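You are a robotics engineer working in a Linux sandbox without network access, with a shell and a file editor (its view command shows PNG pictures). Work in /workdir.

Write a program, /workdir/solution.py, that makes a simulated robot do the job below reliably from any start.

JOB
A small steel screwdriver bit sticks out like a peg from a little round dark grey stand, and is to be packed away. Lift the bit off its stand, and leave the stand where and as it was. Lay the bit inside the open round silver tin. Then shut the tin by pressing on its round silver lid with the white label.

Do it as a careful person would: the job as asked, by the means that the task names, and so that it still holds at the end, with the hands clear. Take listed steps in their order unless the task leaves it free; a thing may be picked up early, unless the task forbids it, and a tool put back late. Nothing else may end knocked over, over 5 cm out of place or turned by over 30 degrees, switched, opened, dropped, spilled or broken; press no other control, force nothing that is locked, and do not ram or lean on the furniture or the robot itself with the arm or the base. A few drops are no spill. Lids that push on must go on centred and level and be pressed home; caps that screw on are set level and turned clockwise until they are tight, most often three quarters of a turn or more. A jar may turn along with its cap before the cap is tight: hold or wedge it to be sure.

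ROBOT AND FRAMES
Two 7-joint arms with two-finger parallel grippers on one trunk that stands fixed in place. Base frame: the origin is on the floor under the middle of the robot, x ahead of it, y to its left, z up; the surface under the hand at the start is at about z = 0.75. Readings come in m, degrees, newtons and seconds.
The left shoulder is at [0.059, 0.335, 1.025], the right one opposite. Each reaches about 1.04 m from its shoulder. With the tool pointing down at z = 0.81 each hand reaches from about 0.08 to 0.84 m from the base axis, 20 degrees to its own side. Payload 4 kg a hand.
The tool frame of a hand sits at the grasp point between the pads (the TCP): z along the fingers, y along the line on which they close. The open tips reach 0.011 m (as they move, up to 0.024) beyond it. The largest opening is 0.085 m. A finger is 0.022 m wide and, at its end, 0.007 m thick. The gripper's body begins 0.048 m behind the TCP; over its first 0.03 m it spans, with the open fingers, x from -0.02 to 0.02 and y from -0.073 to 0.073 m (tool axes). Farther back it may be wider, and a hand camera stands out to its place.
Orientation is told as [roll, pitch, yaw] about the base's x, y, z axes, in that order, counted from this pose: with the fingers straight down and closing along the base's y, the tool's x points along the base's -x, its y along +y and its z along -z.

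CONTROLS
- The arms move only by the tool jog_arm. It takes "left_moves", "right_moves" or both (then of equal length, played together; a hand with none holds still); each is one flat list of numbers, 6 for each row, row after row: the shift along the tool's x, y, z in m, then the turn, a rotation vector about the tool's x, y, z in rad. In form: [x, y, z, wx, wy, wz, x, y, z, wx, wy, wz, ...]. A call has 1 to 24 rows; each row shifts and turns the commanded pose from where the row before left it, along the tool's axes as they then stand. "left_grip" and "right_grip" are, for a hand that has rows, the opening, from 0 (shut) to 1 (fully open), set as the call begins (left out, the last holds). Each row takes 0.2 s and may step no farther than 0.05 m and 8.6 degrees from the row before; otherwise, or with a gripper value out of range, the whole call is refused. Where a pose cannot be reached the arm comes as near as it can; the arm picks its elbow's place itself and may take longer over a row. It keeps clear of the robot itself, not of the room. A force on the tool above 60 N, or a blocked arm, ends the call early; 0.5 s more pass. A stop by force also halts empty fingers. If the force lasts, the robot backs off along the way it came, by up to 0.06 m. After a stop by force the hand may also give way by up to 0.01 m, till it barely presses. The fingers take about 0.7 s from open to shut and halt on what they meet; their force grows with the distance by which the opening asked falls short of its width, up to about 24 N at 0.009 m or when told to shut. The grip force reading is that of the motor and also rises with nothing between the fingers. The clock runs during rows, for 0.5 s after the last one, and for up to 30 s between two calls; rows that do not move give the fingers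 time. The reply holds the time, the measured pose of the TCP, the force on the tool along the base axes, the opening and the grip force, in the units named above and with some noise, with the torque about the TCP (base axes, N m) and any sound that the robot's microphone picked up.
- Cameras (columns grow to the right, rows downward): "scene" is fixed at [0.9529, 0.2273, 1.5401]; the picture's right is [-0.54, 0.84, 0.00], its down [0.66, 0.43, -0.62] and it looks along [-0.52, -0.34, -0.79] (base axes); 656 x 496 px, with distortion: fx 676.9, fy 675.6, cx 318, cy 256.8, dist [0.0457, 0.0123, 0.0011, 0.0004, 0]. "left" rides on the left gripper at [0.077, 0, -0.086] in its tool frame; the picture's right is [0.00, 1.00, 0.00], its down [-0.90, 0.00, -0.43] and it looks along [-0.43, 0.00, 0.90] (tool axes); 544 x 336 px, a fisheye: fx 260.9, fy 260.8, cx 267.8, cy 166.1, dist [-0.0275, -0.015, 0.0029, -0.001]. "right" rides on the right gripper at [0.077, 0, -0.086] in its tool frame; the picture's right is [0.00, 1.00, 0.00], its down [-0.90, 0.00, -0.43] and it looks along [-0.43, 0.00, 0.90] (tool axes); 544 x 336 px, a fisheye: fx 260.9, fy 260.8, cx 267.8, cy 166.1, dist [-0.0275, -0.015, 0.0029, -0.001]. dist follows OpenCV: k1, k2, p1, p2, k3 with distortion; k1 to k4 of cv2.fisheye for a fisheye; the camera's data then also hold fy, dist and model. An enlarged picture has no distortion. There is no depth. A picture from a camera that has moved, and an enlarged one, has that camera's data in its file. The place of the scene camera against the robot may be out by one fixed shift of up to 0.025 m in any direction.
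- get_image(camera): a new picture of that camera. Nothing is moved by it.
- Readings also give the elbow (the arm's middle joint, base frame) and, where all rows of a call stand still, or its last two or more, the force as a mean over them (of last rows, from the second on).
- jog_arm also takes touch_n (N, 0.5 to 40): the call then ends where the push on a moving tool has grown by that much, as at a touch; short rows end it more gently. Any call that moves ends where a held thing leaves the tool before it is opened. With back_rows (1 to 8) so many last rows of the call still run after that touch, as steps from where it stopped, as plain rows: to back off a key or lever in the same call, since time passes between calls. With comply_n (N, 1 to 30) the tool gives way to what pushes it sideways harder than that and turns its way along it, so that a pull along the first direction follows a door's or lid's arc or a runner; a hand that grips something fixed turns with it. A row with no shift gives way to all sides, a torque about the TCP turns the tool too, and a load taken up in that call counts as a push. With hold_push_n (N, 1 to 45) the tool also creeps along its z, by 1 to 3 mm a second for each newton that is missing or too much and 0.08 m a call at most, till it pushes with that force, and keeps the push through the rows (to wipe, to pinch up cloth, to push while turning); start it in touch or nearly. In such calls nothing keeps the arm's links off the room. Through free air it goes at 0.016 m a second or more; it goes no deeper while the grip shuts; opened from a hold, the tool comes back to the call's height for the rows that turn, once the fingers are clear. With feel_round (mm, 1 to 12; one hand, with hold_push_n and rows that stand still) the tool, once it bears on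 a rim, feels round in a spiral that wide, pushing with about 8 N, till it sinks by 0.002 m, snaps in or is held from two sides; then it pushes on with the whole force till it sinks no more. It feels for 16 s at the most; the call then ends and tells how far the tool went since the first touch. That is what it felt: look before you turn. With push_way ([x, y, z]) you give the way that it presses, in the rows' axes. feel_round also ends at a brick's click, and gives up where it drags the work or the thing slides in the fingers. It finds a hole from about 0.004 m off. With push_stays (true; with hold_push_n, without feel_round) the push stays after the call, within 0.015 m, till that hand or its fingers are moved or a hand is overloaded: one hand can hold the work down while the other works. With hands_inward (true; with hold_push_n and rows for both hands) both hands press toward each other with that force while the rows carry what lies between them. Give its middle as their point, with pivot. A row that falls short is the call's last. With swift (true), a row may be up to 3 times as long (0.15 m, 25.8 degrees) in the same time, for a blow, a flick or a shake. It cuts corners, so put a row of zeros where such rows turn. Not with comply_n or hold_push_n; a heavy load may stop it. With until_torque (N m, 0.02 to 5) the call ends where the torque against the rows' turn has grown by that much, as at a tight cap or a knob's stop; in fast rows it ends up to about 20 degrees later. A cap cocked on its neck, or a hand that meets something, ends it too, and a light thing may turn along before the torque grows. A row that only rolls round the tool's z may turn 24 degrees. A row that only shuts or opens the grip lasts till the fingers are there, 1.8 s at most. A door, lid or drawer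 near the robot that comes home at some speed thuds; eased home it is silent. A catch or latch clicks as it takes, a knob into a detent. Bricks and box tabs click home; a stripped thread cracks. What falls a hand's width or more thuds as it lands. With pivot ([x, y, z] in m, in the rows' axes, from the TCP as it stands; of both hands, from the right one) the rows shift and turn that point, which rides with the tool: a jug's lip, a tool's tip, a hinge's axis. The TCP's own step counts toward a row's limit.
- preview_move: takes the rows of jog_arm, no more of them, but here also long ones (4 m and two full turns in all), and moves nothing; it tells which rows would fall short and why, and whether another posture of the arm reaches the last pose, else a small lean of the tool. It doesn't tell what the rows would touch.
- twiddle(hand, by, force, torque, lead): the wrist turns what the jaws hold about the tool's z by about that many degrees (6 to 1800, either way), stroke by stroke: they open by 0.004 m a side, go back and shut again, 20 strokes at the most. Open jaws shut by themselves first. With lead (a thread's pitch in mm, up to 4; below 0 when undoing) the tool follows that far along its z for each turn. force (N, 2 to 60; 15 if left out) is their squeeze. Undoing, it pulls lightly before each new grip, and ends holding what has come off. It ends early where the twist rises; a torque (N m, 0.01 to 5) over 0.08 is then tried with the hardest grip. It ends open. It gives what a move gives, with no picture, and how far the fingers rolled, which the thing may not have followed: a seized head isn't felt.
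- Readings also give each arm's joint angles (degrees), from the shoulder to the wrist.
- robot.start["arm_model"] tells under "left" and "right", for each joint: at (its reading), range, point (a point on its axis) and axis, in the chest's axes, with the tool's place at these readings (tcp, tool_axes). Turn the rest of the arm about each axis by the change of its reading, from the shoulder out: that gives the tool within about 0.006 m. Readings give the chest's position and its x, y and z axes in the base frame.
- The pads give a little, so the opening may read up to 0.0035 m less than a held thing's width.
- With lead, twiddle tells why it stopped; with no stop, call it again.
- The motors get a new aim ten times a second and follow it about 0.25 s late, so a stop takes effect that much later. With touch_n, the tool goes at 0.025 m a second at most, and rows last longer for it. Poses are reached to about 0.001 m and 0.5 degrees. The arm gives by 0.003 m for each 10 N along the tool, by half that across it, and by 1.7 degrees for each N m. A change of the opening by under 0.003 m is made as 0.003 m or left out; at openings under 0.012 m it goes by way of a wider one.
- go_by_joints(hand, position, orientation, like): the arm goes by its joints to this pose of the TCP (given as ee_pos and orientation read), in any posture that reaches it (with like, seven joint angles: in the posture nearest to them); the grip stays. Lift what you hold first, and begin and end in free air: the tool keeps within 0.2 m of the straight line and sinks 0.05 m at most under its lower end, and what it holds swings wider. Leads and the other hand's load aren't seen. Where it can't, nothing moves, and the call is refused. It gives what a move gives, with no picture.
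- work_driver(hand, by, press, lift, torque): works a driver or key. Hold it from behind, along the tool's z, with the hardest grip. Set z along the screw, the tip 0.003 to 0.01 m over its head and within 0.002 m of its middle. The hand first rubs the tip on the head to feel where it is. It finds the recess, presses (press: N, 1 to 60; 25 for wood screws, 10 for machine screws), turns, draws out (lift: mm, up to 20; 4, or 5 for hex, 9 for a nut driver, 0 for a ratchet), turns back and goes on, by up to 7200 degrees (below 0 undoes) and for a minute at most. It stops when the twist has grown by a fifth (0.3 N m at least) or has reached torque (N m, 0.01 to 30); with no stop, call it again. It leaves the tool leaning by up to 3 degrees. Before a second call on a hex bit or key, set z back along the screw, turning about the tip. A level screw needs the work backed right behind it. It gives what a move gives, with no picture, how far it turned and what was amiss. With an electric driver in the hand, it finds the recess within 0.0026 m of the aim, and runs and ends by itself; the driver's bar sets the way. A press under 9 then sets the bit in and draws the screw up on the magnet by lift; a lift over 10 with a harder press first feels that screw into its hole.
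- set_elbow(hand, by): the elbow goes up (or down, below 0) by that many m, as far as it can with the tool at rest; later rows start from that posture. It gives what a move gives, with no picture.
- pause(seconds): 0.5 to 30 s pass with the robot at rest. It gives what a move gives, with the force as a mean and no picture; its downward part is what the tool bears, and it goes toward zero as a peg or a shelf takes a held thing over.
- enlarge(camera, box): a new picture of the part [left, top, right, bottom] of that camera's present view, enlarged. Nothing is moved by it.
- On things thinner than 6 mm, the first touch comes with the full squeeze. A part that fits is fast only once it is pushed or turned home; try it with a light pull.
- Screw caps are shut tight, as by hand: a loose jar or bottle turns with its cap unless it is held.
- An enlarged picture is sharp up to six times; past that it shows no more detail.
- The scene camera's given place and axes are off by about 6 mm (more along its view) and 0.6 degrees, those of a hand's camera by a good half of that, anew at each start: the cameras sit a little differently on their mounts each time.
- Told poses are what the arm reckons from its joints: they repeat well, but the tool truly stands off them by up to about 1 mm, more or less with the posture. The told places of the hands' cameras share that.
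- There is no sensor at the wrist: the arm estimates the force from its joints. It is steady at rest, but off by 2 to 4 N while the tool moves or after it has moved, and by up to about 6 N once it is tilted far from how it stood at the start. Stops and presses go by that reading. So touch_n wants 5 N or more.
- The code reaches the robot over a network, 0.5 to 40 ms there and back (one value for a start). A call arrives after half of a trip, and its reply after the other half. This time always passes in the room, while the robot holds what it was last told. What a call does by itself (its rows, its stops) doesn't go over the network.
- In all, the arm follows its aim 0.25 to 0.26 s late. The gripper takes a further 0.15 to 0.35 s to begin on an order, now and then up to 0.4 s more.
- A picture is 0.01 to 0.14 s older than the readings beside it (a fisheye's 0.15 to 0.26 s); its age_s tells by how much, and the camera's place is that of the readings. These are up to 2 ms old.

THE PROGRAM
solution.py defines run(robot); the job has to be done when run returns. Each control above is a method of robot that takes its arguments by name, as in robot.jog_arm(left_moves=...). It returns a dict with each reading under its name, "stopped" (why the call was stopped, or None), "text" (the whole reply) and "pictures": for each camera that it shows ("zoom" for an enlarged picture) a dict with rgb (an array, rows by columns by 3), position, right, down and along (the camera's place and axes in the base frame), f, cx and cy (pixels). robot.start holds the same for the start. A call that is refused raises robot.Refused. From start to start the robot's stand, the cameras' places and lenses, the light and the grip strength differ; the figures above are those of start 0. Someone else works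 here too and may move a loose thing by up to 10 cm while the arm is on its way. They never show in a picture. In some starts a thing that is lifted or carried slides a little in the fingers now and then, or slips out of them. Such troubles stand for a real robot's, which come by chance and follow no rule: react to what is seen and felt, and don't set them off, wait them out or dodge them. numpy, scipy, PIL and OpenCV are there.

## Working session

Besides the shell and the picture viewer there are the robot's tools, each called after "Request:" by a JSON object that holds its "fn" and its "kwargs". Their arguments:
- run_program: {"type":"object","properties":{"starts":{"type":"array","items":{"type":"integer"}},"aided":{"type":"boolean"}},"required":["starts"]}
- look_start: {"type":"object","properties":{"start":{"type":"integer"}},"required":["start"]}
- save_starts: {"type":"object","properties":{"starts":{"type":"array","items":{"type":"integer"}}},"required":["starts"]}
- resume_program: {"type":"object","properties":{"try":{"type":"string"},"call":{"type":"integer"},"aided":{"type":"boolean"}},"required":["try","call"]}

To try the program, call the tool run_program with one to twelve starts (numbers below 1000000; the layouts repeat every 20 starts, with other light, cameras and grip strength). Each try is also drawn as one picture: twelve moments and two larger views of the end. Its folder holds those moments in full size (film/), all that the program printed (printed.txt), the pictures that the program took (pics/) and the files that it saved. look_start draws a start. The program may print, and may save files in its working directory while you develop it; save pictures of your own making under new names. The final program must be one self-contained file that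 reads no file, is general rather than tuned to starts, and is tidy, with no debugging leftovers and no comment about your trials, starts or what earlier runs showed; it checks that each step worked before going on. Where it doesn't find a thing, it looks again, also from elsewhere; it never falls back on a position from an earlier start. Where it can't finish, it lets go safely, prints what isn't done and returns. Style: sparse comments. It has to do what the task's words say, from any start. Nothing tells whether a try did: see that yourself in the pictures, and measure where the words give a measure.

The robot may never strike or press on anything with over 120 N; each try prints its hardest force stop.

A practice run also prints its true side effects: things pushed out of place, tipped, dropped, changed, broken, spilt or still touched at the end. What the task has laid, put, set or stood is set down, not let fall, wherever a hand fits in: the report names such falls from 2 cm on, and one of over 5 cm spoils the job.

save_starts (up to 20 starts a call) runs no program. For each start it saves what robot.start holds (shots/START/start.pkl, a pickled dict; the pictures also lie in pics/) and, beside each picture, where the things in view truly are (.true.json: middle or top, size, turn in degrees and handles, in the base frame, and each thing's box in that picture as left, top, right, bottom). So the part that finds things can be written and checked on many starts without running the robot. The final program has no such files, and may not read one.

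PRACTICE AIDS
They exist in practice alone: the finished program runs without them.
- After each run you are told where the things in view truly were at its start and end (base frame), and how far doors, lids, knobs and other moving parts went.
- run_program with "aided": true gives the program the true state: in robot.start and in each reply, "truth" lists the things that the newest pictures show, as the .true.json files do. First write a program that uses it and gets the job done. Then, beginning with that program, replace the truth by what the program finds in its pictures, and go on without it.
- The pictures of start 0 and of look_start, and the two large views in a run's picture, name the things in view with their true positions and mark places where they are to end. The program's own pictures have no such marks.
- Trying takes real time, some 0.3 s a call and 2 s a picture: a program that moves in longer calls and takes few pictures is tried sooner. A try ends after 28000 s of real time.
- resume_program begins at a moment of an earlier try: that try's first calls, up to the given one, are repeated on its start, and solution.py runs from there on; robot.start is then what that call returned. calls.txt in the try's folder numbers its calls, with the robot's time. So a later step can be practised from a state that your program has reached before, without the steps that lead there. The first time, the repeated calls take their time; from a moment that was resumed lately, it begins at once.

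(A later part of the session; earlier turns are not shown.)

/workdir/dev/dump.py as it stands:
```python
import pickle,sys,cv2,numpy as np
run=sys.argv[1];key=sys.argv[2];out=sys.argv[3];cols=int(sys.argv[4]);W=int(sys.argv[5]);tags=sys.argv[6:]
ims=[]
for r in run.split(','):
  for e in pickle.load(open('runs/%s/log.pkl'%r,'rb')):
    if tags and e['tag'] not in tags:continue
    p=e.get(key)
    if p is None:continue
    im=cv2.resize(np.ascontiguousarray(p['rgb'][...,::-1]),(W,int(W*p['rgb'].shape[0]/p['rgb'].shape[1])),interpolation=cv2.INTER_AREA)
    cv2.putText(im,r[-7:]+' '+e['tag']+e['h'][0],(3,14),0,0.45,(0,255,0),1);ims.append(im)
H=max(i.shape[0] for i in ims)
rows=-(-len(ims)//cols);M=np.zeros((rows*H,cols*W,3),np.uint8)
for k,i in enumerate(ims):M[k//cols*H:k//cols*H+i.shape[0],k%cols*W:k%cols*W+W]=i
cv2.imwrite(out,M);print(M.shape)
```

Request:
{"fn": "run_program", "kwargs": {"starts": [32,33,34,35,36,37,38,39,40,41]}}

```text
start 32: the program ran to its end; ended at 226 s after 245 calls; force stops 0; side effects: none; picture: runs/023_start32/film.png
truly, at the start (base frame, m): bit stand middle [0.875, -0.15, 0.758], turned -90.0 degrees; cross bit middle [0.875, -0.15, 0.771], turned -90.0 degrees; spares tin middle [0.68, 0.02, 0.761], turned -90.0 degrees; tin lid middle [0.64, 0.13, 0.754], turned -90.0 degrees; flat bit middle [0.625, 0.084, 0.755], turned 83.0 degrees; precision screwdriver middle [0.69, 0.084, 0.757], turned 83.0 degrees; lens cap middle [0.833, 0.267, 0.822], turned -78.0 degrees; focus ring middle [0.842, 0.269, 0.822], turned to 20.0 degrees (shut 0.0, open 120.0); cross-head screwdriver middle [0.504, -0.5, 0.761], turned -90.0 degrees; tilt foot middle [0.876, 0.344, 0.857], turned -78.0 degrees
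truly, at the end (base frame, m): bit stand middle [0.875, -0.15, 0.758], turned -90.0 degrees; cross bit middle [0.688, 0.02, 0.754], turned 8.0 degrees; spares tin middle [0.68, 0.019, 0.761], turned -89.0 degrees; cross-head screwdriver middle [0.504, -0.5, 0.761], turned -90.0 degrees; flat bit middle [0.625, 0.084, 0.755], turned 83.0 degrees; lens cap middle [0.833, 0.267, 0.822], turned -78.0 degrees; precision screwdriver middle [0.69, 0.084, 0.757], turned 83.0 degrees; focus ring middle [0.842, 0.269, 0.822], turned to 20.0 degrees (shut 0.0, open 120.0); video lead plug middle [0.82, -0.321, 0.755], turned 0.0 degrees; tin lid middle [0.68, 0.019, 0.77], turned -87.0 degrees
truly, parts that move: focus ring turns from 0 (shut) to 120 (open) degrees: 20 at the start, 20 to 20 on the way, 20 at the end; outer pliers handle turns from 0 (shut) to 172 (open) degrees: -0 at the start, -0 to -0 on the way, -0 at the end; inner pliers handle turns from 0 (shut) to 172 (open) degrees: -0 at the start, -0 to -0 on the way, -0 at the end; pliers jaw turns from 0 (shut) to 25 (open) degrees: 0 at the start, 0 to 0 on the way, 0 at the end
The bit lies in the tin and the lid is pressed home.

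start 33: the program ran to its end; ended at 227 s after 236 calls; force stops 0; side effects: none; picture: runs/023_start33/film.png
truly, at the start (base frame, m): bit stand middle [0.825, -0.1, 0.758], turned -90.0 degrees; cross bit middle [0.825, -0.1, 0.771], turned -90.0 degrees; spares tin middle [0.63, 0.07, 0.761], turned -90.0 degrees; tin lid middle [0.59, 0.18, 0.754], turned -90.0 degrees; lens cap middle [0.783, 0.317, 0.822], turned -78.0 degrees; focus ring middle [0.792, 0.319, 0.822], turned to 20.0 degrees (shut 0.0, open 120.0); tilt foot middle [0.826, 0.394, 0.857], turned -78.0 degrees; precision screwdriver middle [0.64, 0.134, 0.757], turned 83.0 degrees; cross-head screwdriver middle [0.454, -0.45, 0.761], turned -90.0 degrees; projector middle [0.917, 0.43, 0.81], turned -78.0 degrees
truly, at the end (base frame, m): bit stand middle [0.825, -0.1, 0.758], turned -90.0 degrees; cross bit middle [0.638, 0.072, 0.754], turned 104.0 degrees; spares tin middle [0.631, 0.069, 0.761], turned -90.0 degrees; cross-head screwdriver middle [0.454, -0.45, 0.761], turned -90.0 degrees; flat bit middle [0.575, 0.134, 0.755], turned 83.0 degrees; precision screwdriver middle [0.64, 0.134, 0.757], turned 83.0 degrees; lens cap middle [0.783, 0.317, 0.822], turned -78.0 degrees; focus ring middle [0.792, 0.319, 0.822], turned to 20.0 degrees (shut 0.0, open 120.0); tin lid middle [0.631, 0.069, 0.77], turned -89.0 degrees; video lead plug middle [0.77, -0.271, 0.755], turned 0.0 degrees
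truly, parts that move: focus ring turns from 0 (shut) to 120 (open) degrees: 20 at the start, 20 to 20 on the way, 20 at the end; outer pliers handle turns from 0 (shut) to 172 (open) degrees: -0 at the start, -0 to -0 on the way, -0 at the end; inner pliers handle turns from 0 (shut) to 172 (open) degrees: -0 at the start, -0 to -0 on the way, -0 at the end; pliers jaw turns from 0 (shut) to 25 (open) degrees: 0 at the start, 0 to 0 on the way, 0 at the end
The bit lies in the tin and the lid is pressed home.

start 34: the program ran to its end; ended at 222 s after 243 calls; force stops 0; side effects: none; picture: runs/023_start34/film.png
truly, at the start (base frame, m): bit stand middle [0.875, -0.15, 0.758], turned -90.0 degrees; spares tin middle [0.68, 0.02, 0.761], turned -90.0 degrees; tin lid middle [0.64, 0.13, 0.754], turned -90.0 degrees; precision screwdriver middle [0.69, 0.084, 0.757], turned 83.0 degrees; cross-head screwdriver middle [0.504, -0.5, 0.761], turned -90.0 degrees; video lead plug middle [0.82, -0.321, 0.755], turned 0.0 degrees; lens cap middle [0.833, 0.267, 0.822], turned -78.0 degrees; focus ring middle [0.842, 0.269, 0.822], turned to 20.0 degrees (shut 0.0, open 120.0)
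truly, at the end (base frame, m): bit stand middle [0.876, -0.15, 0.758], turned -90.0 degrees; cross bit middle [0.688, 0.019, 0.754], turned 98.0 degrees; spares tin middle [0.682, 0.018, 0.761], turned -89.0 degrees; cross-head screwdriver middle [0.504, -0.5, 0.761], turned -90.0 degrees; flat bit middle [0.625, 0.084, 0.755], turned 83.0 degrees; lens cap middle [0.833, 0.267, 0.822], turned -78.0 degrees; precision screwdriver middle [0.69, 0.084, 0.757], turned 83.0 degrees; focus ring middle [0.842, 0.269, 0.822], turned to 20.0 degrees (shut 0.0, open 120.0); video lead plug middle [0.82, -0.321, 0.755], turned 0.0 degrees; tilt foot middle [0.876, 0.344, 0.857], turned -78.0 degrees
truly, parts that move: focus ring turns from 0 (shut) to 120 (open) degrees: 20 at the start, 20 to 20 on the way, 20 at the end; outer pliers handle turns from 0 (shut) to 172 (open) degrees: -0 at the start, -0 to -0 on the way, -0 at the end; inner pliers handle turns from 0 (shut) to 172 (open) degrees: -0 at the start, -0 to -0 on the way, -0 at the end; top desk pedestal drawer slides from 0 (shut) to 455 (open) mm: 0 at the start, 0 to 0 on the way, 0 at the end; pliers jaw turns from 0 (shut) to 25 (open) degrees: 0 at the start, 0 to 0 on the way, 0 at the end
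The bit lies in the tin and the lid is pressed home.

start 35: the program ran to its end; ended at 225 s after 238 calls; force stops 0; side effects: none; picture: runs/023_start35/film.png
truly, at the start (base frame, m): bit stand middle [0.825, -0.1, 0.758], turned -90.0 degrees; cross bit middle [0.825, -0.1, 0.771], turned -90.0 degrees; spares tin middle [0.63, 0.07, 0.761], turned -90.0 degrees; cross-head screwdriver middle [0.454, -0.45, 0.761], turned -90.0 degrees; video lead plug middle [0.77, -0.271, 0.755], turned 0.0 degrees; tin lid middle [0.59, 0.18, 0.754], turned -90.0 degrees; precision screwdriver middle [0.64, 0.134, 0.757], turned 83.0 degrees
truly, at the end (base frame, m): bit stand middle [0.826, -0.1, 0.758], turned -90.0 degrees; cross bit middle [0.638, 0.071, 0.754], turned 103.0 degrees; spares tin middle [0.63, 0.069, 0.761], turned -90.0 degrees; cross-head screwdriver middle [0.454, -0.45, 0.761], turned -90.0 degrees; flat bit middle [0.575, 0.134, 0.755], turned 83.0 degrees; precision screwdriver middle [0.64, 0.134, 0.757], turned 83.0 degrees; lens cap middle [0.783, 0.317, 0.822], turned -78.0 degrees; focus ring middle [0.792, 0.319, 0.822], turned to 20.0 degrees (shut 0.0, open 120.0); tin lid middle [0.63, 0.069, 0.77], turned -82.0 degrees; video lead plug middle [0.77, -0.271, 0.755], turned 0.0 degrees
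truly, parts that move: focus ring turns from 0 (shut) to 120 (open) degrees: 20 at the start, 20 to 20 on the way, 20 at the end; outer pliers handle turns from 0 (shut) to 172 (open) degrees: -0 at the start, -0 to -0 on the way, -0 at the end; inner pliers handle turns from 0 (shut) to 172 (open) degrees: -0 at the start, -0 to -0 on the way, -0 at the end; first bracket arm slides from -46 (shut) to 24 (open) mm: -0 at the start, -0 to -0 on the way, -0 at the end; top desk pedestal drawer slides from 0 (shut) to 455 (open) mm: 0 at the start, 0 to 0 on the way, 0 at the end; pliers jaw turns from 0 (shut) to 25 (open) degrees: 0 at the start, 0 to 0 on the way, 0 at the end
The bit lies in the tin and the lid is pressed home.

start 36: the program ran to its end; ended at 220 s after 236 calls; force stops 0; side effects: none; picture: runs/023_start36/film.png
truly, at the start (base frame, m): bit stand middle [0.875, -0.15, 0.758], turned -90.0 degrees; cross bit middle [0.875, -0.15, 0.771], turned -90.0 degrees; spares tin middle [0.68, 0.02, 0.761], turned -90.0 degrees; tin lid middle [0.64, 0.13, 0.754], turned -90.0 degrees; precision screwdriver middle [0.69, 0.084, 0.757], turned 83.0 degrees; lens cap middle [0.833, 0.267, 0.822], turned -78.0 degrees; focus ring middle [0.842, 0.269, 0.822], turned to 20.0 degrees (shut 0.0, open 120.0)
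truly, at the end (base frame, m): bit stand middle [0.876, -0.149, 0.758], turned -90.0 degrees; cross bit middle [0.687, 0.021, 0.754], turned 4.0 degrees; spares tin middle [0.68, 0.021, 0.761], turned -90.0 degrees; cross-head screwdriver middle [0.504, -0.5, 0.761], turned -90.0 degrees; flat bit middle [0.625, 0.084, 0.755], turned 83.0 degrees; lens cap middle [0.833, 0.267, 0.822], turned -78.0 degrees; precision screwdriver middle [0.69, 0.084, 0.757], turned 83.0 degrees; focus ring middle [0.842, 0.269, 0.822], turned to 20.0 degrees (shut 0.0, open 120.0); video lead plug middle [0.82, -0.321, 0.755], turned 0.0 degrees; tin lid middle [0.68, 0.021, 0.77], turned -81.0 degrees; tilt foot middle [0.876, 0.344, 0.857], turned -78.0 degrees
truly, parts that move: focus ring turns from 0 (shut) to 120 (open) degrees: 20 at the start, 20 to 20 on the way, 20 at the end; outer pliers handle turns from 0 (shut) to 172 (open) degrees: -0 at the start, -0 to -0 on the way, -0 at the end; inner pliers handle turns from 0 (shut) to 172 (open) degrees: -0 at the start, -0 to -0 on the way, -0 at the end; top desk pedestal drawer slides from 0 (shut) to 455 (open) mm: 0 at the start, 0 to 0 on the way, 0 at the end; pliers jaw turns from 0 (shut) to 25 (open) degrees: 0 at the start, 0 to 0 on the way, 0 at the end
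The bit lies in the tin and the lid is pressed home.

start 37: the program ran to its end; ended at 220 s after 246 calls; force stops 0; side effects: none; picture: runs/023_start37/film.png
truly, at the start (base frame, m): bit stand middle [0.825, -0.1, 0.758], turned -90.0 degrees; cross bit middle [0.825, -0.1, 0.771], turned -90.0 degrees; spares tin middle [0.63, 0.07, 0.761], turned -90.0 degrees; tin lid middle [0.59, 0.18, 0.754], turned -90.0 degrees; precision screwdriver middle [0.64, 0.134, 0.757], turned 83.0 degrees; lens cap middle [0.783, 0.317, 0.822], turned -78.0 degrees; focus ring middle [0.792, 0.319, 0.822], turned to 20.0 degrees (shut 0.0, open 120.0); cross-head screwdriver middle [0.454, -0.45, 0.761], turned -90.0 degrees; tilt foot middle [0.826, 0.394, 0.857], turned -77.0 degrees
truly, at the end (base frame, m): bit stand middle [0.825, -0.1, 0.758], turned -90.0 degrees; cross bit middle [0.641, 0.076, 0.754], turned -147.0 degrees; spares tin middle [0.631, 0.069, 0.761], turned -90.0 degrees; cross-head screwdriver middle [0.454, -0.45, 0.761], turned -90.0 degrees; flat bit middle [0.575, 0.134, 0.755], turned 83.0 degrees; precision screwdriver middle [0.64, 0.134, 0.757], turned 83.0 degrees; lens cap middle [0.783, 0.317, 0.822], turned -78.0 degrees; focus ring middle [0.792, 0.319, 0.822], turned to 20.0 degrees (shut 0.0, open 120.0); tin lid middle [0.631, 0.069, 0.77], turned -83.0 degrees; tilt foot middle [0.826, 0.394, 0.857], turned -77.0 degrees; video lead plug middle [0.77, -0.27, 0.755], turned 0.0 degrees; rubber foot middle [0.88, 0.305, 0.868], turned -78.0 degrees
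truly, parts that move: focus ring turns from 0 (shut) to 120 (open) degrees: 20 at the start, 20 to 20 on the way, 20 at the end; outer pliers handle turns from 0 (shut) to 172 (open) degrees: -0 at the start, -0 to -0 on the way, -0 at the end; inner pliers handle turns from 0 (shut) to 172 (open) degrees: -0 at the start, -0 to -0 on the way, -0 at the end; first bracket arm slides from -46 (shut) to 24 (open) mm: -0 at the start, -0 to -0 on the way, -0 at the end; pliers jaw turns from 0 (shut) to 25 (open) degrees: 0 at the start, 0 to 0 on the way, 0 at the end
The bit lies in the tin and the lid is pressed home.

start 38: the program ran to its end; ended at 230 s after 237 calls; force stops 0; side effects: none; picture: runs/023_start38/film.png
truly, at the start (base frame, m): bit stand middle [0.825, -0.1, 0.758], turned -90.0 degrees; spares tin middle [0.63, 0.07, 0.761], turned -90.0 degrees; tin lid middle [0.59, 0.18, 0.754], turned -90.0 degrees; flat bit middle [0.575, 0.134, 0.755], turned 83.0 degrees; lens cap middle [0.783, 0.317, 0.822], turned -78.0 degrees; precision screwdriver middle [0.64, 0.134, 0.757], turned 83.0 degrees; focus ring middle [0.792, 0.319, 0.822], turned to 20.0 degrees (shut 0.0, open 120.0); tilt foot middle [0.826, 0.394, 0.857], turned -78.0 degrees; rubber foot middle [0.88, 0.305, 0.868], turned -78.0 degrees; rubber foot middle [0.831, 0.528, 0.868], turned -78.0 degrees; cross-head screwdriver middle [0.454, -0.45, 0.761], turned -90.0 degrees
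truly, at the end (base frame, m): bit stand middle [0.825, -0.101, 0.758], turned -90.0 degrees; cross bit middle [0.636, 0.073, 0.754], turned 102.0 degrees; spares tin middle [0.629, 0.07, 0.761], turned -90.0 degrees; cross-head screwdriver middle [0.454, -0.45, 0.761], turned -90.0 degrees; flat bit middle [0.575, 0.134, 0.755], turned 83.0 degrees; precision screwdriver middle [0.64, 0.134, 0.757], turned 83.0 degrees; lens cap middle [0.783, 0.317, 0.822], turned -78.0 degrees; focus ring middle [0.792, 0.319, 0.822], turned to 20.0 degrees (shut 0.0, open 120.0); tin lid middle [0.629, 0.07, 0.77], turned 155.0 degrees; tilt foot middle [0.826, 0.394, 0.857], turned -78.0 degrees; video lead plug middle [0.77, -0.271, 0.755], turned 0.0 degrees; rubber foot middle [0.831, 0.528, 0.868], turned -78.0 degrees
truly, parts that move: focus ring turns from 0 (shut) to 120 (open) degrees: 20 at the start, 20 to 20 on the way, 20 at the end; outer pliers handle turns from 0 (shut) to 172 (open) degrees: -0 at the start, -0 to -0 on the way, -0 at the end; inner pliers handle turns from 0 (shut) to 172 (open) degrees: -0 at the start, -0 to -0 on the way, -0 at the end; pliers jaw turns from 0 (shut) to 25 (open) degrees: 0 at the start, 0 to 0 on the way, 0 at the end
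The bit lies in the tin and the lid is pressed home.

start 39: the program ran to its end; ended at 49 s after 67 calls; force stops 0; side effects: none; picture: runs/023_start39/film.png
truly, at the start (base frame, m): bit stand middle [0.825, -0.1, 0.758], turned -90.0 degrees; cross bit middle [0.825, -0.1, 0.771], turned -90.0 degrees; spares tin middle [0.63, 0.07, 0.761], turned -90.0 degrees; tin lid middle [0.59, 0.18, 0.754], turned -90.0 degrees; precision screwdriver middle [0.64, 0.134, 0.757], turned 83.0 degrees; cross-head screwdriver middle [0.454, -0.45, 0.761], turned -90.0 degrees; lens cap middle [0.783, 0.317, 0.822], turned -78.0 degrees; focus ring middle [0.792, 0.319, 0.822], turned to 20.0 degrees (shut 0.0, open 120.0); tilt foot middle [0.826, 0.394, 0.857], turned -78.0 degrees
truly, at the end (base frame, m): bit stand middle [0.825, -0.1, 0.758], turned -90.0 degrees; cross bit middle [0.825, -0.1, 0.771], turned -90.0 degrees; spares tin middle [0.63, 0.07, 0.761], turned -90.0 degrees; cross-head screwdriver middle [0.454, -0.45, 0.761], turned -90.0 degrees; tin lid middle [0.59, 0.18, 0.754], turned -90.0 degrees; flat bit middle [0.575, 0.134, 0.755], turned 83.0 degrees; precision screwdriver middle [0.64, 0.134, 0.757], turned 83.0 degrees; lens cap middle [0.783, 0.317, 0.822], turned -78.0 degrees; focus ring middle [0.792, 0.319, 0.822], turned to 20.0 degrees (shut 0.0, open 120.0); tilt foot middle [0.826, 0.394, 0.857], turned -78.0 degrees; video lead plug middle [0.77, -0.271, 0.755], turned 0.0 degrees
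truly, parts that move: focus ring turns from 0 (shut) to 120 (open) degrees: 20 at the start, 20 to 20 on the way, 20 at the end; outer pliers handle turns from 0 (shut) to 172 (open) degrees: -0 at the start, -0 to -0 on the way, -0 at the end; inner pliers handle turns from 0 (shut) to 172 (open) degrees: -0 at the start, -0 to -0 on the way, -0 at the end; first bracket arm slides from -46 (shut) to 24 (open) mm: -0 at the start, -0 to -0 on the way, -0 at the end
Not done: the bit is not in the tin and the tin is not shut (the lid was not found).

start 40: the program ran to its end; ended at 233 s after 255 calls; force stops 0; side effects: none; picture: runs/023_start40/film.png
truly, at the start (base frame, m): bit stand middle [0.775, -0.15, 0.758], turned -90.0 degrees; cross bit middle [0.775, -0.15, 0.771], turned -90.0 degrees; spares tin middle [0.58, 0.02, 0.761], turned -90.0 degrees; tin lid middle [0.54, 0.13, 0.754], turned -90.0 degrees; precision screwdriver middle [0.59, 0.084, 0.757], turned 83.0 degrees; lens cap middle [0.733, 0.267, 0.822], turned -78.0 degrees; focus ring middle [0.742, 0.269, 0.822], turned to 20.0 degrees (shut 0.0, open 120.0); tilt foot middle [0.776, 0.344, 0.857], turned -77.0 degrees
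truly, at the end (base frame, m): bit stand middle [0.775, -0.15, 0.758], turned -90.0 degrees; cross bit middle [0.59, 0.02, 0.754], turned 100.0 degrees; spares tin middle [0.581, 0.02, 0.761], turned -91.0 degrees; cross-head screwdriver middle [0.404, -0.5, 0.761], turned -90.0 degrees; lens cap middle [0.733, 0.267, 0.822], turned -78.0 degrees; focus ring middle [0.742, 0.269, 0.822], turned to 20.0 degrees (shut 0.0, open 120.0); flat bit middle [0.525, 0.084, 0.755], turned 83.0 degrees; video lead plug middle [0.72, -0.32, 0.755], turned 0.0 degrees; precision screwdriver middle [0.59, 0.084, 0.757], turned 83.0 degrees; tin lid middle [0.581, 0.02, 0.77], turned 150.0 degrees; video lead middle [0.806, -0.445, 0.753]
truly, parts that move: focus ring turns from 0 (shut) to 120 (open) degrees: 20 at the start, 20 to 20 on the way, 20 at the end; outer pliers handle turns from 0 (shut) to 172 (open) degrees: -0 at the start, -0 to -0 on the way, -0 at the end; inner pliers handle turns from 0 (shut) to 172 (open) degrees: -0 at the start, -0 to -0 on the way, -0 at the end; pliers jaw turns from 0 (shut) to 25 (open) degrees: 0 at the start, 0 to 0 on the way, 0 at the end
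The bit lies in the tin and the lid is pressed home.

start 41: the program ran to its end; ended at 237 s after 323 calls; force stops 0; side effects: none; picture: runs/023_start41/film.png
truly, at the start (base frame, m): bit stand middle [0.875, -0.15, 0.758], turned -90.0 degrees; cross bit middle [0.875, -0.15, 0.771], turned -90.0 degrees; spares tin middle [0.68, 0.02, 0.761], turned -90.0 degrees; cross-head screwdriver middle [0.504, -0.5, 0.761], turned -90.0 degrees; tin lid middle [0.64, 0.13, 0.754], turned -90.0 degrees; precision screwdriver middle [0.69, 0.084, 0.757], turned 83.0 degrees
truly, at the end (base frame, m): bit stand middle [0.874, -0.15, 0.758], turned -90.0 degrees; cross bit middle [0.689, 0.019, 0.754], turned -171.0 degrees; spares tin middle [0.681, 0.019, 0.761], turned -89.0 degrees; cross-head screwdriver middle [0.504, -0.5, 0.761], turned -90.0 degrees; flat bit middle [0.625, 0.084, 0.755], turned 83.0 degrees; lens cap middle [0.833, 0.267, 0.822], turned -78.0 degrees; precision screwdriver middle [0.69, 0.084, 0.757], turned 83.0 degrees; focus ring middle [0.842, 0.269, 0.822], turned to 20.0 degrees (shut 0.0, open 120.0); video lead plug middle [0.82, -0.321, 0.755], turned 0.0 degrees; tilt foot middle [0.876, 0.344, 0.857], turned -78.0 degrees; tin lid middle [0.681, 0.019, 0.77], turned -87.0 degrees
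truly, parts that move: focus ring turns from 0 (shut) to 120 (open) degrees: 20 at the start, 20 to 20 on the way, 20 at the end; outer pliers handle turns from 0 (shut) to 172 (open) degrees: -0 at the start, -0 to -0 on the way, -0 at the end; inner pliers handle turns from 0 (shut) to 172 (open) degrees: -0 at the start, -0 to -0 on the way, -0 at the end; pliers jaw turns from 0 (shut) to 25 (open) degrees: 0 at the start, 0 to 0 on the way, 0 at the end
The bit lies in the tin and the lid is pressed home.
```

```bash
cd /workdir && grep -v '^  #' runs/023_start39/say.txt | head -22 | cut -c1-200; echo; grep -v '^  #' runs/023_start41/say.txt | cut -c1-170 | head -60; python dev/dump.py 023_start39 zoom /tmp/m.png 4 400 10 11 12 13 14 20 21 26 27 28 33 34
```

```text
> search . left tin
< round_candidates . tin [0.65 0.   0.75] 0.5 = [[0.63  0.084 0.772], [0.912 0.146 0.772], [0.664 0.144 0.772], [ 0.936 -0.068  0.772]] 0.1s pic 3
< measure . scene tin [0.63  0.084 0.772] 0.012 = Fit([0.6311 0.0844 0.772 ] lean [0. 0.] share 0.70) 0.0s pic 4
< search . left tin = None 0.2s pic 4
> search . left lid
< round_candidates . lid [0.65 0.   0.75] 0.5 = [[0.632 0.08  0.777], [0.624 0.106 0.757], [0.912 0.168 0.757], [0.912 0.136 0.777]] 0.3s pic 5
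< measure . scene lid [0.632 0.08  0.777] 0.045 = None 0.1s pic 6
< measure . scene lid [0.624 0.106 0.757] 0.045 = None 0.1s pic 7
< measure . scene lid [0.912 0.168 0.757] 0.045 = None 0.2s pic 8
< measure . scene lid [0.912 0.136 0.777] 0.045 = None 0.2s pic 9
< round_candidates . lid [0.5  0.2  0.75] 0.25 = [[0.636 0.07  0.777], [0.596 0.182 0.767], [0.666 0.116 0.767], [0.668 0.154 0.767]] 0.1s pic 10
< measure . left lid [0.636 0.07  0.777] 0.045 = None 0.1s pic 11
< measure . left lid [0.596 0.182 0.767] 0.045 = None 0.1s pic 12
< measure . left lid [0.666 0.116 0.767] 0.045 = None 0.1s pic 13
< measure . left lid [0.668 0.154 0.767] 0.045 = None 0.1s pic 14
< round_candidates . lid [0.5  0.   0.75] 0.25 = [[0.636 0.068 0.777], [0.592 0.17  0.777], [0.67  0.116 0.757], [ 0.374 -0.242  0.777]] 0.1s pic 15
< measure . left lid [0.636 0.068 0.777] 0.045 = None 0.1s pic 16
< measure . left lid [0.592 0.17  0.777] 0.045 = None 0.1s pic 17
< measure . left lid [0.67  0.116 0.757] 0.045 = None 0.1s pic 18
< measure . left lid [ 0.374 -0.242  0.777] 0.045 = None 0.1s pic 19
< round_candidates . lid [ 0.5  -0.2   0.75] 0.25 = [[ 0.522 -0.43   0.767], [ 0.372 -0.386  0.777], [ 0.366 -0.402  0.757]] 0.1s pic 20
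< measure . left lid [ 0.522 -0.43   0.767] 0.045 = None 0.1s pic 21

> search . left tin
< round_candidates . tin [0.65 0.   0.75] 0.5 = [[0.682 0.012 0.772], [0.908 0.194 0.772], [0.96  0.066 0.772], [ 0.984 -0.134  0.772]] 0.1s pic 3
< measure . scene tin [0.682 0.012 0.772] 0.012 = Fit([0.682  0.0129 0.772 ] lean [0. 0.] share 0.63) 0.1s pic 4
< search . left tin = None 0.2s pic 4
> search . left lid
< round_candidates . lid [0.65 0.   0.75] 0.5 = [[0.684 0.006 0.777], [0.678 0.036 0.757], [0.904 0.198 0.777], [0.904 0.216 0.767]] 0.2s pic 5
< measure . scene lid [0.684 0.006 0.777] 0.045 = None 0.4s pic 6
< measure . scene lid [0.678 0.036 0.757] 0.045 = None 0.3s pic 7
< measure . scene lid [0.904 0.198 0.777] 0.045 = None 0.5s pic 8
< measure . scene lid [0.904 0.216 0.767] 0.045 = None 0.4s pic 9
< round_candidates . lid [0.5  0.2  0.75] 0.25 = [[0.642 0.13  0.757], [0.688 0.012 0.757], [0.454 0.358 0.757], [0.416 0.418 0.777]] 0.0s pic 10
< measure . left lid [0.642 0.13  0.757] 0.045 = Fit([0.6415 0.1288 0.7559] lean [0. 0.] share 1.00) 0.1s pic 11
< search . left lid = None 2.1s pic 11
> search . right stand
< round_candidates . stand [0.65 0.   0.75] 0.5 = [[0.726 0.076 0.757], [0.948 0.106 0.757], [ 0.878 -0.158  0.757], [ 0.824 -0.332  0.757], [0.908 0.214 0.757], [0.846 0
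< measure . scene stand [0.726 0.076 0.757] 0.012 = None 0.0s pic 13
< measure . scene stand [0.948 0.106 0.757] 0.012 = None 0.0s pic 14
< measure . scene stand [ 0.878 -0.158  0.757] 0.012 = None 0.1s pic 15
< measure . scene stand [ 0.824 -0.332  0.757] 0.012 = None 0.1s pic 16
< measure . scene stand [0.908 0.214 0.757] 0.012 = None 0.0s pic 17
< measure . scene stand [0.846 0.386 0.757] 0.012 = None 0.1s pic 18
< measure . scene stand [0.926 0.218 0.757] 0.012 = None 0.1s pic 19
< measure . scene stand [0.672 0.01  0.757] 0.012 = None 0.0s pic 20
< measure . scene stand [ 0.932 -0.064  0.757] 0.012 = None 0.1s pic 21
< measure . scene stand [ 0.938 -0.134  0.757] 0.012 = None 0.1s pic 22
< measure . scene stand [0.996 0.234 0.757] 0.012 = None 0.1s pic 23
< measure . scene stand [0.644 0.084 0.757] 0.012 = None 0.1s pic 24
< round_candidates . stand [0.5  0.2  0.75] 0.25 = [[0.728 0.086 0.757], [0.698 0.086 0.757], [0.562 0.05  0.757], [0.618 0.136 0.757], [ 0.518 -0.044  0.757], [0.568 0.0
< measure . right stand [0.728 0.086 0.757] 0.012 = None 0.1s pic 26
< measure . right stand [0.698 0.086 0.757] 0.012 = None 0.1s pic 27
< measure . right stand [0.562 0.05  0.757] 0.012 = None 0.1s pic 28
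< measure . right stand [0.618 0.136 0.757] 0.012 = None 0.1s pic 29
< measure . right stand [ 0.518 -0.044  0.757] 0.012 = None 0.1s pic 30
< measure . right stand [0.568 0.024 0.757] 0.012 = None 0.1s pic 31
< measure . right stand [0.458 0.448 0.757] 0.012 = None 0.0s pic 32
< measure . right stand [0.646 0.084 0.757] 0.012 = None 0.0s pic 33
< measure . right stand [ 0.672 -0.004  0.757] 0.012 = None 0.1s pic 34
< measure . right stand [ 0.706 -0.002  0.757] 0.012 = None 0.1s pic 35
< measure . right stand [0.65  0.112 0.757] 0.012 = None 0.1s pic 36
< measure . right stand [0.662 0.132 0.757] 0.012 = None 0.1s pic 37
< round_candidates . stand [0.5  0.   0.75] 0.25 = [[0.7   0.088 0.757], [ 0.524 -0.136  0.757], [0.62  0.12  0.757], [0.646 0.082 0.757], [0.624 0.152 0.757], [0.652 0.1
< measure . right stand [0.7   0.088 0.757] 0.012 = None 0.1s pic 39
< measure . right stand [ 0.524 -0.136  0.757] 0.012 = None 0.1s pic 40
< measure . right stand [0.62  0.12  0.757] 0.012 = None 0.0s pic 41
< measure . right stand [0.646 0.082 0.757] 0.012 = None 0.1s pic 42
< measure . right stand [0.624 0.152 0.757] 0.012 = None 0.1s pic 43
< measure . right stand [0.652 0.154 0.757] 0.012 = None 0.0s pic 44
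< measure . right stand [ 0.526 -0.166  0.757] 0.012 = None 0.1s pic 45
< measure . right stand [0.678 0.046 0.757] 0.012 = None 0.1s pic 46
< measure . right stand [ 0.602 -0.172  0.757] 0.012 = None 0.0s pic 47
< measure . right stand [0.662 0.126 0.757] 0.012 = None 0.0s pic 48
< measure . right stand [0.666 0.024 0.757] 0.012 = None 0.0s pic 49
< measure . right stand [0.7   0.004 0.757] 0.012 = None 0.1s pic 50
< round_candidates . stand [ 0.5  -0.2   0.75] 0.25 = [[ 0.474 -0.334  0.757], [0.674 0.016 0.757], [0.668 0.044 0.757], [ 0.464 -0.366  0.757], [ 0.292 -0.326  0.757], [
< measure . right stand [ 0.474 -0.334  0.757] 0.012 = None 0.0s pic 52
< measure . right stand [0.674 0.016 0.757] 0.012 = None 0.0s pic 53
< measure . right stand [0.668 0.044 0.757] 0.012 = None 0.0s pic 54
< measure . right stand [ 0.464 -0.366  0.757] 0.012 = None 0.0s pic 55
< measure . right stand [ 0.292 -0.326  0.757] 0.012 = None 0.0s pic 56
< measure . right stand [ 0.428 -0.436  0.757] 0.012 = None 0.0s pic 57
(800, 1600, 3)
```

View /tmp/m.png

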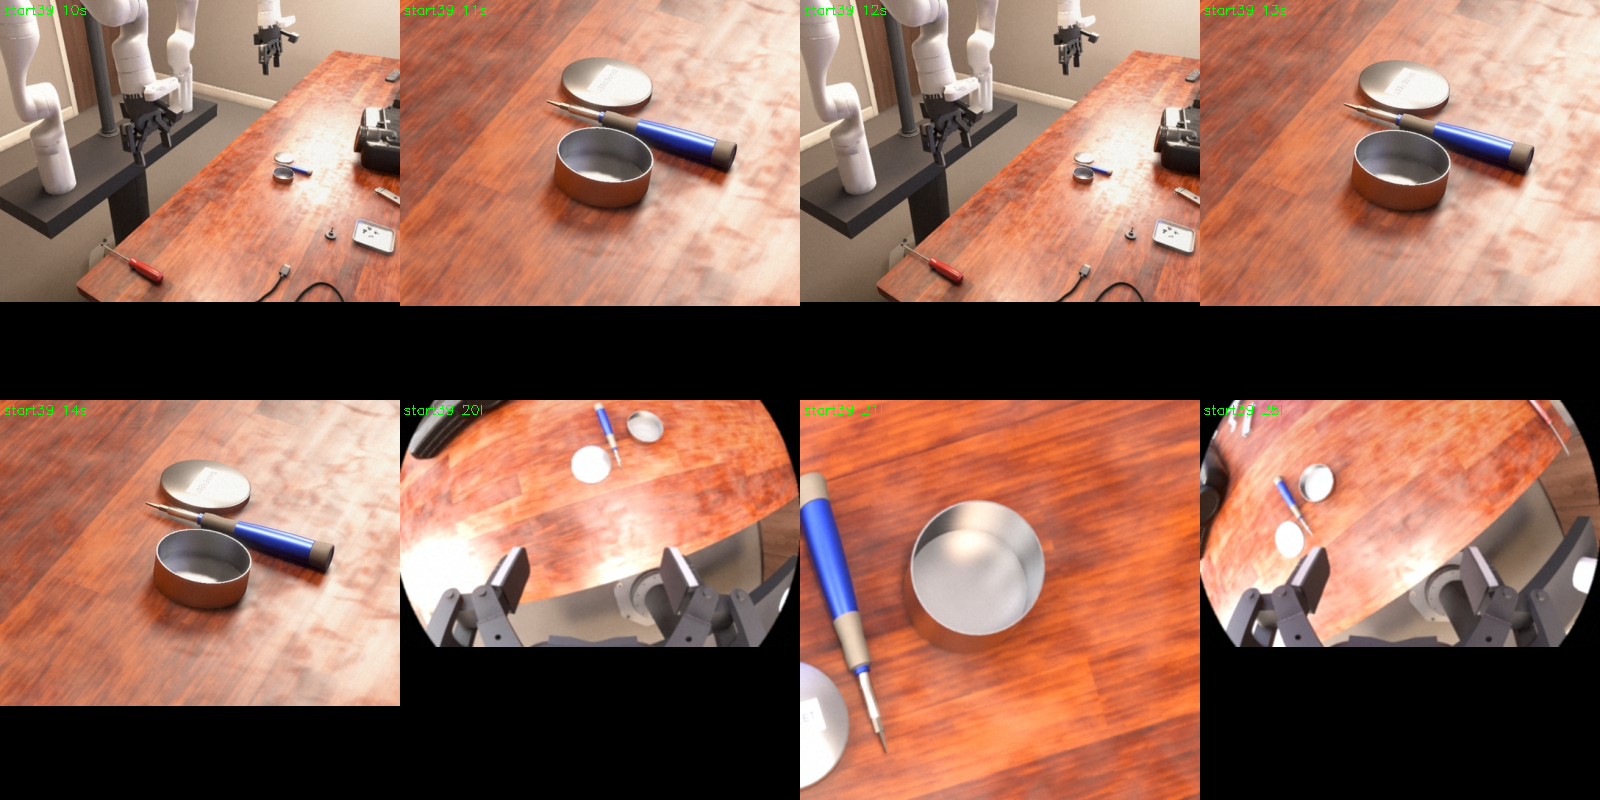

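View /workdir/runs/023_start34/film.png

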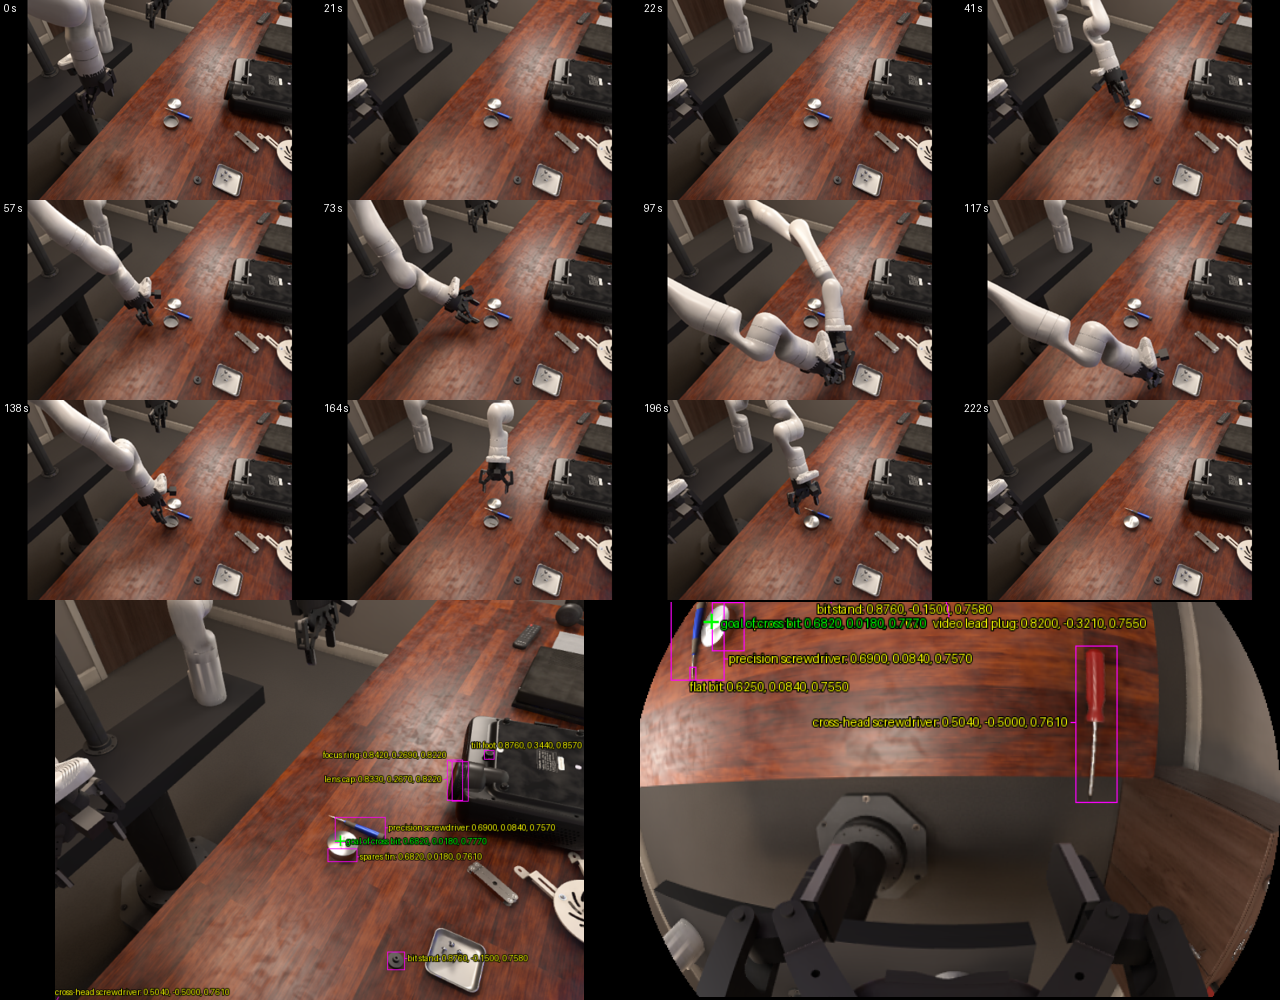

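Request:
{"fn": "save_starts", "kwargs": {"starts": [42,43,44,45,46,47,48,49,50,51,52,53,54,55,56,57,58,59,60,61]}}

```text
shots/42: start.pkl, pics/000_scene.true.json, pics/000_right.true.json, pics/000_left.true.json
shots/43: start.pkl, pics/000_scene.true.json, pics/000_right.true.json, pics/000_left.true.json
shots/44: start.pkl, pics/000_scene.true.json, pics/000_right.true.json, pics/000_left.true.json
shots/45: start.pkl, pics/000_scene.true.json, pics/000_right.true.json, pics/000_left.true.json
shots/46: start.pkl, pics/000_scene.true.json, pics/000_right.true.json, pics/000_left.true.json
shots/47: start.pkl, pics/000_scene.true.json, pics/000_right.true.json, pics/000_left.true.json
shots/48: start.pkl, pics/000_scene.true.json, pics/000_right.true.json, pics/000_left.true.json
shots/49: start.pkl, pics/000_scene.true.json, pics/000_right.true.json, pics/000_left.true.json
shots/50: start.pkl, pics/000_scene.true.json, pics/000_right.true.json, pics/000_left.true.json
shots/51: start.pkl, pics/000_scene.true.json, pics/000_right.true.json, pics/000_left.true.json
shots/52: start.pkl, pics/000_scene.true.json, pics/000_right.true.json, pics/000_left.true.json
shots/53: start.pkl, pics/000_scene.true.json, pics/000_right.true.json, pics/000_left.true.json
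shots/54: start.pkl, pics/000_scene.true.json, pics/000_right.true.json, pics/000_left.true.json
shots/55: start.pkl, pics/000_scene.true.json, pics/000_right.true.json, pics/000_left.true.json
shots/56: start.pkl, pics/000_scene.true.json, pics/000_right.true.json, pics/000_left.true.json
shots/57: start.pkl, pics/000_scene.true.json, pics/000_right.true.json, pics/000_left.true.json
shots/58: start.pkl, pics/000_scene.true.json, pics/000_right.true.json, pics/000_left.true.json
shots/59: start.pkl, pics/000_scene.true.json, pics/000_right.true.json, pics/000_left.true.json
shots/60: start.pkl, pics/000_scene.true.json, pics/000_right.true.json, pics/000_left.true.json
shots/61: start.pkl, pics/000_scene.true.json, pics/000_right.true.json, pics/000_left.true.json
```

Request:
{"fn": "save_starts", "kwargs": {"starts": [62,63,64,65,66,67,68,69,70,71,72,73,74,75,76,77,78,79,80,81]}}

```text
shots/62: start.pkl, pics/000_scene.true.json, pics/000_right.true.json, pics/000_left.true.json
shots/63: start.pkl, pics/000_scene.true.json, pics/000_right.true.json, pics/000_left.true.json
shots/64: start.pkl, pics/000_scene.true.json, pics/000_right.true.json, pics/000_left.true.json
shots/65: start.pkl, pics/000_scene.true.json, pics/000_right.true.json, pics/000_left.true.json
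shots/66: start.pkl, pics/000_scene.true.json, pics/000_right.true.json, pics/000_left.true.json
shots/67: start.pkl, pics/000_scene.true.json, pics/000_right.true.json, pics/000_left.true.json
shots/68: start.pkl, pics/000_scene.true.json, pics/000_right.true.json, pics/000_left.true.json
shots/69: start.pkl, pics/000_scene.true.json, pics/000_right.true.json, pics/000_left.true.json
shots/70: start.pkl, pics/000_scene.true.json, pics/000_right.true.json, pics/000_left.true.json
shots/71: start.pkl, pics/000_scene.true.json, pics/000_right.true.json, pics/000_left.true.json
shots/72: start.pkl, pics/000_scene.true.json, pics/000_right.true.json, pics/000_left.true.json
shots/73: start.pkl, pics/000_scene.true.json, pics/000_right.true.json, pics/000_left.true.json
shots/74: start.pkl, pics/000_scene.true.json, pics/000_right.true.json, pics/000_left.true.json
shots/75: start.pkl, pics/000_scene.true.json, pics/000_right.true.json, pics/000_left.true.json
shots/76: start.pkl, pics/000_scene.true.json, pics/000_right.true.json, pics/000_left.true.json
shots/77: start.pkl, pics/000_scene.true.json, pics/000_right.true.json, pics/000_left.true.json
shots/78: start.pkl, pics/000_scene.true.json, pics/000_right.true.json, pics/000_left.true.json
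shots/79: start.pkl, pics/000_scene.true.json, pics/000_right.true.json, pics/000_left.true.json
shots/80: start.pkl, pics/000_scene.true.json, pics/000_right.true.json, pics/000_left.true.json
shots/81: start.pkl, pics/000_scene.true.json, pics/000_right.true.json, pics/000_left.true.json
```

Request:
{"fn": "save_starts", "kwargs": {"starts": [82,83,84,85,86,87,88,89,90,91,92,93,94,95,96,97,98,99,39,41]}}

```text
shots/82: start.pkl, pics/000_scene.true.json, pics/000_right.true.json, pics/000_left.true.json
shots/83: start.pkl, pics/000_scene.true.json, pics/000_right.true.json, pics/000_left.true.json
shots/84: start.pkl, pics/000_scene.true.json, pics/000_right.true.json, pics/000_left.true.json
shots/85: start.pkl, pics/000_scene.true.json, pics/000_right.true.json, pics/000_left.true.json
shots/86: start.pkl, pics/000_scene.true.json, pics/000_right.true.json, pics/000_left.true.json
shots/87: start.pkl, pics/000_scene.true.json, pics/000_right.true.json, pics/000_left.true.json
shots/88: start.pkl, pics/000_scene.true.json, pics/000_right.true.json, pics/000_left.true.json
shots/89: start.pkl, pics/000_scene.true.json, pics/000_right.true.json, pics/000_left.true.json
shots/90: start.pkl, pics/000_scene.true.json, pics/000_right.true.json, pics/000_left.true.json
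shots/91: start.pkl, pics/000_scene.true.json, pics/000_right.true.json, pics/000_left.true.json
shots/92: start.pkl, pics/000_scene.true.json, pics/000_right.true.json, pics/000_left.true.json
shots/93: start.pkl, pics/000_scene.true.json, pics/000_right.true.json, pics/000_left.true.json
shots/94: start.pkl, pics/000_scene.true.json, pics/000_right.true.json, pics/000_left.true.json
shots/95: start.pkl, pics/000_scene.true.json, pics/000_right.true.json, pics/000_left.true.json
shots/96: start.pkl, pics/000_scene.true.json, pics/000_right.true.json, pics/000_left.true.json
shots/97: start.pkl, pics/000_scene.true.json, pics/000_right.true.json, pics/000_left.true.json
shots/98: start.pkl, pics/000_scene.true.json, pics/000_right.true.json, pics/000_left.true.json
shots/99: start.pkl, pics/000_scene.true.json, pics/000_right.true.json, pics/000_left.true.json
shots/39: start.pkl, pics/000_scene.true.json, pics/000_right.true.json, pics/000_left.true.json
shots/41: start.pkl, pics/000_scene.true.json, pics/000_right.true.json, pics/000_left.true.json
```

```bash
cd /workdir && python dev/dump.py 023_start39 zoom /tmp/m.png 3 520 13 22 30 && python - <<'E'
import pickle,cv2,numpy as np
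L=pickle.load(open('/workdir/runs/023_start39/log.pkl','rb'))
print([(i,e['tag']) for i,e in enumerate(L)])
ims=[np.ascontiguousarray(L[i]['zoom']['rgb'][:500,:540,::-1]) for i in (6,12,17)]
top=np.hstack(ims);bot=np.clip((top.astype(float)-200)*4.6,0,255).astype(np.uint8)
cv2.imwrite('/tmp/m.png',np.vstack([top,bot]))
E
```

```text
(520, 1560, 3)
[(0, '1'), (1, '3'), (2, '5'), (3, '10'), (4, '11'), (5, '12'), (6, '13'), (7, '14'), (8, '15'), (9, '16'), (10, '20'), (11, '21'), (12, '22'), (13, '23'), (14, '24'), (15, '28'), (16, '29'), (17, '30'), (18, '31'), (19, '32'), (20, '36'), (21, '37'), (22, '38'), (23, '39'), (24, '43'), (25, '44'), (26, '45'), (27, '46'), (28, '47'), (29, '51'), (30, '52'), (31, '53'), (32, '54'), (33, '55'), (34, '59'), (35, '60'), (36, '61'), (37, '62'), (38, '63')]
```

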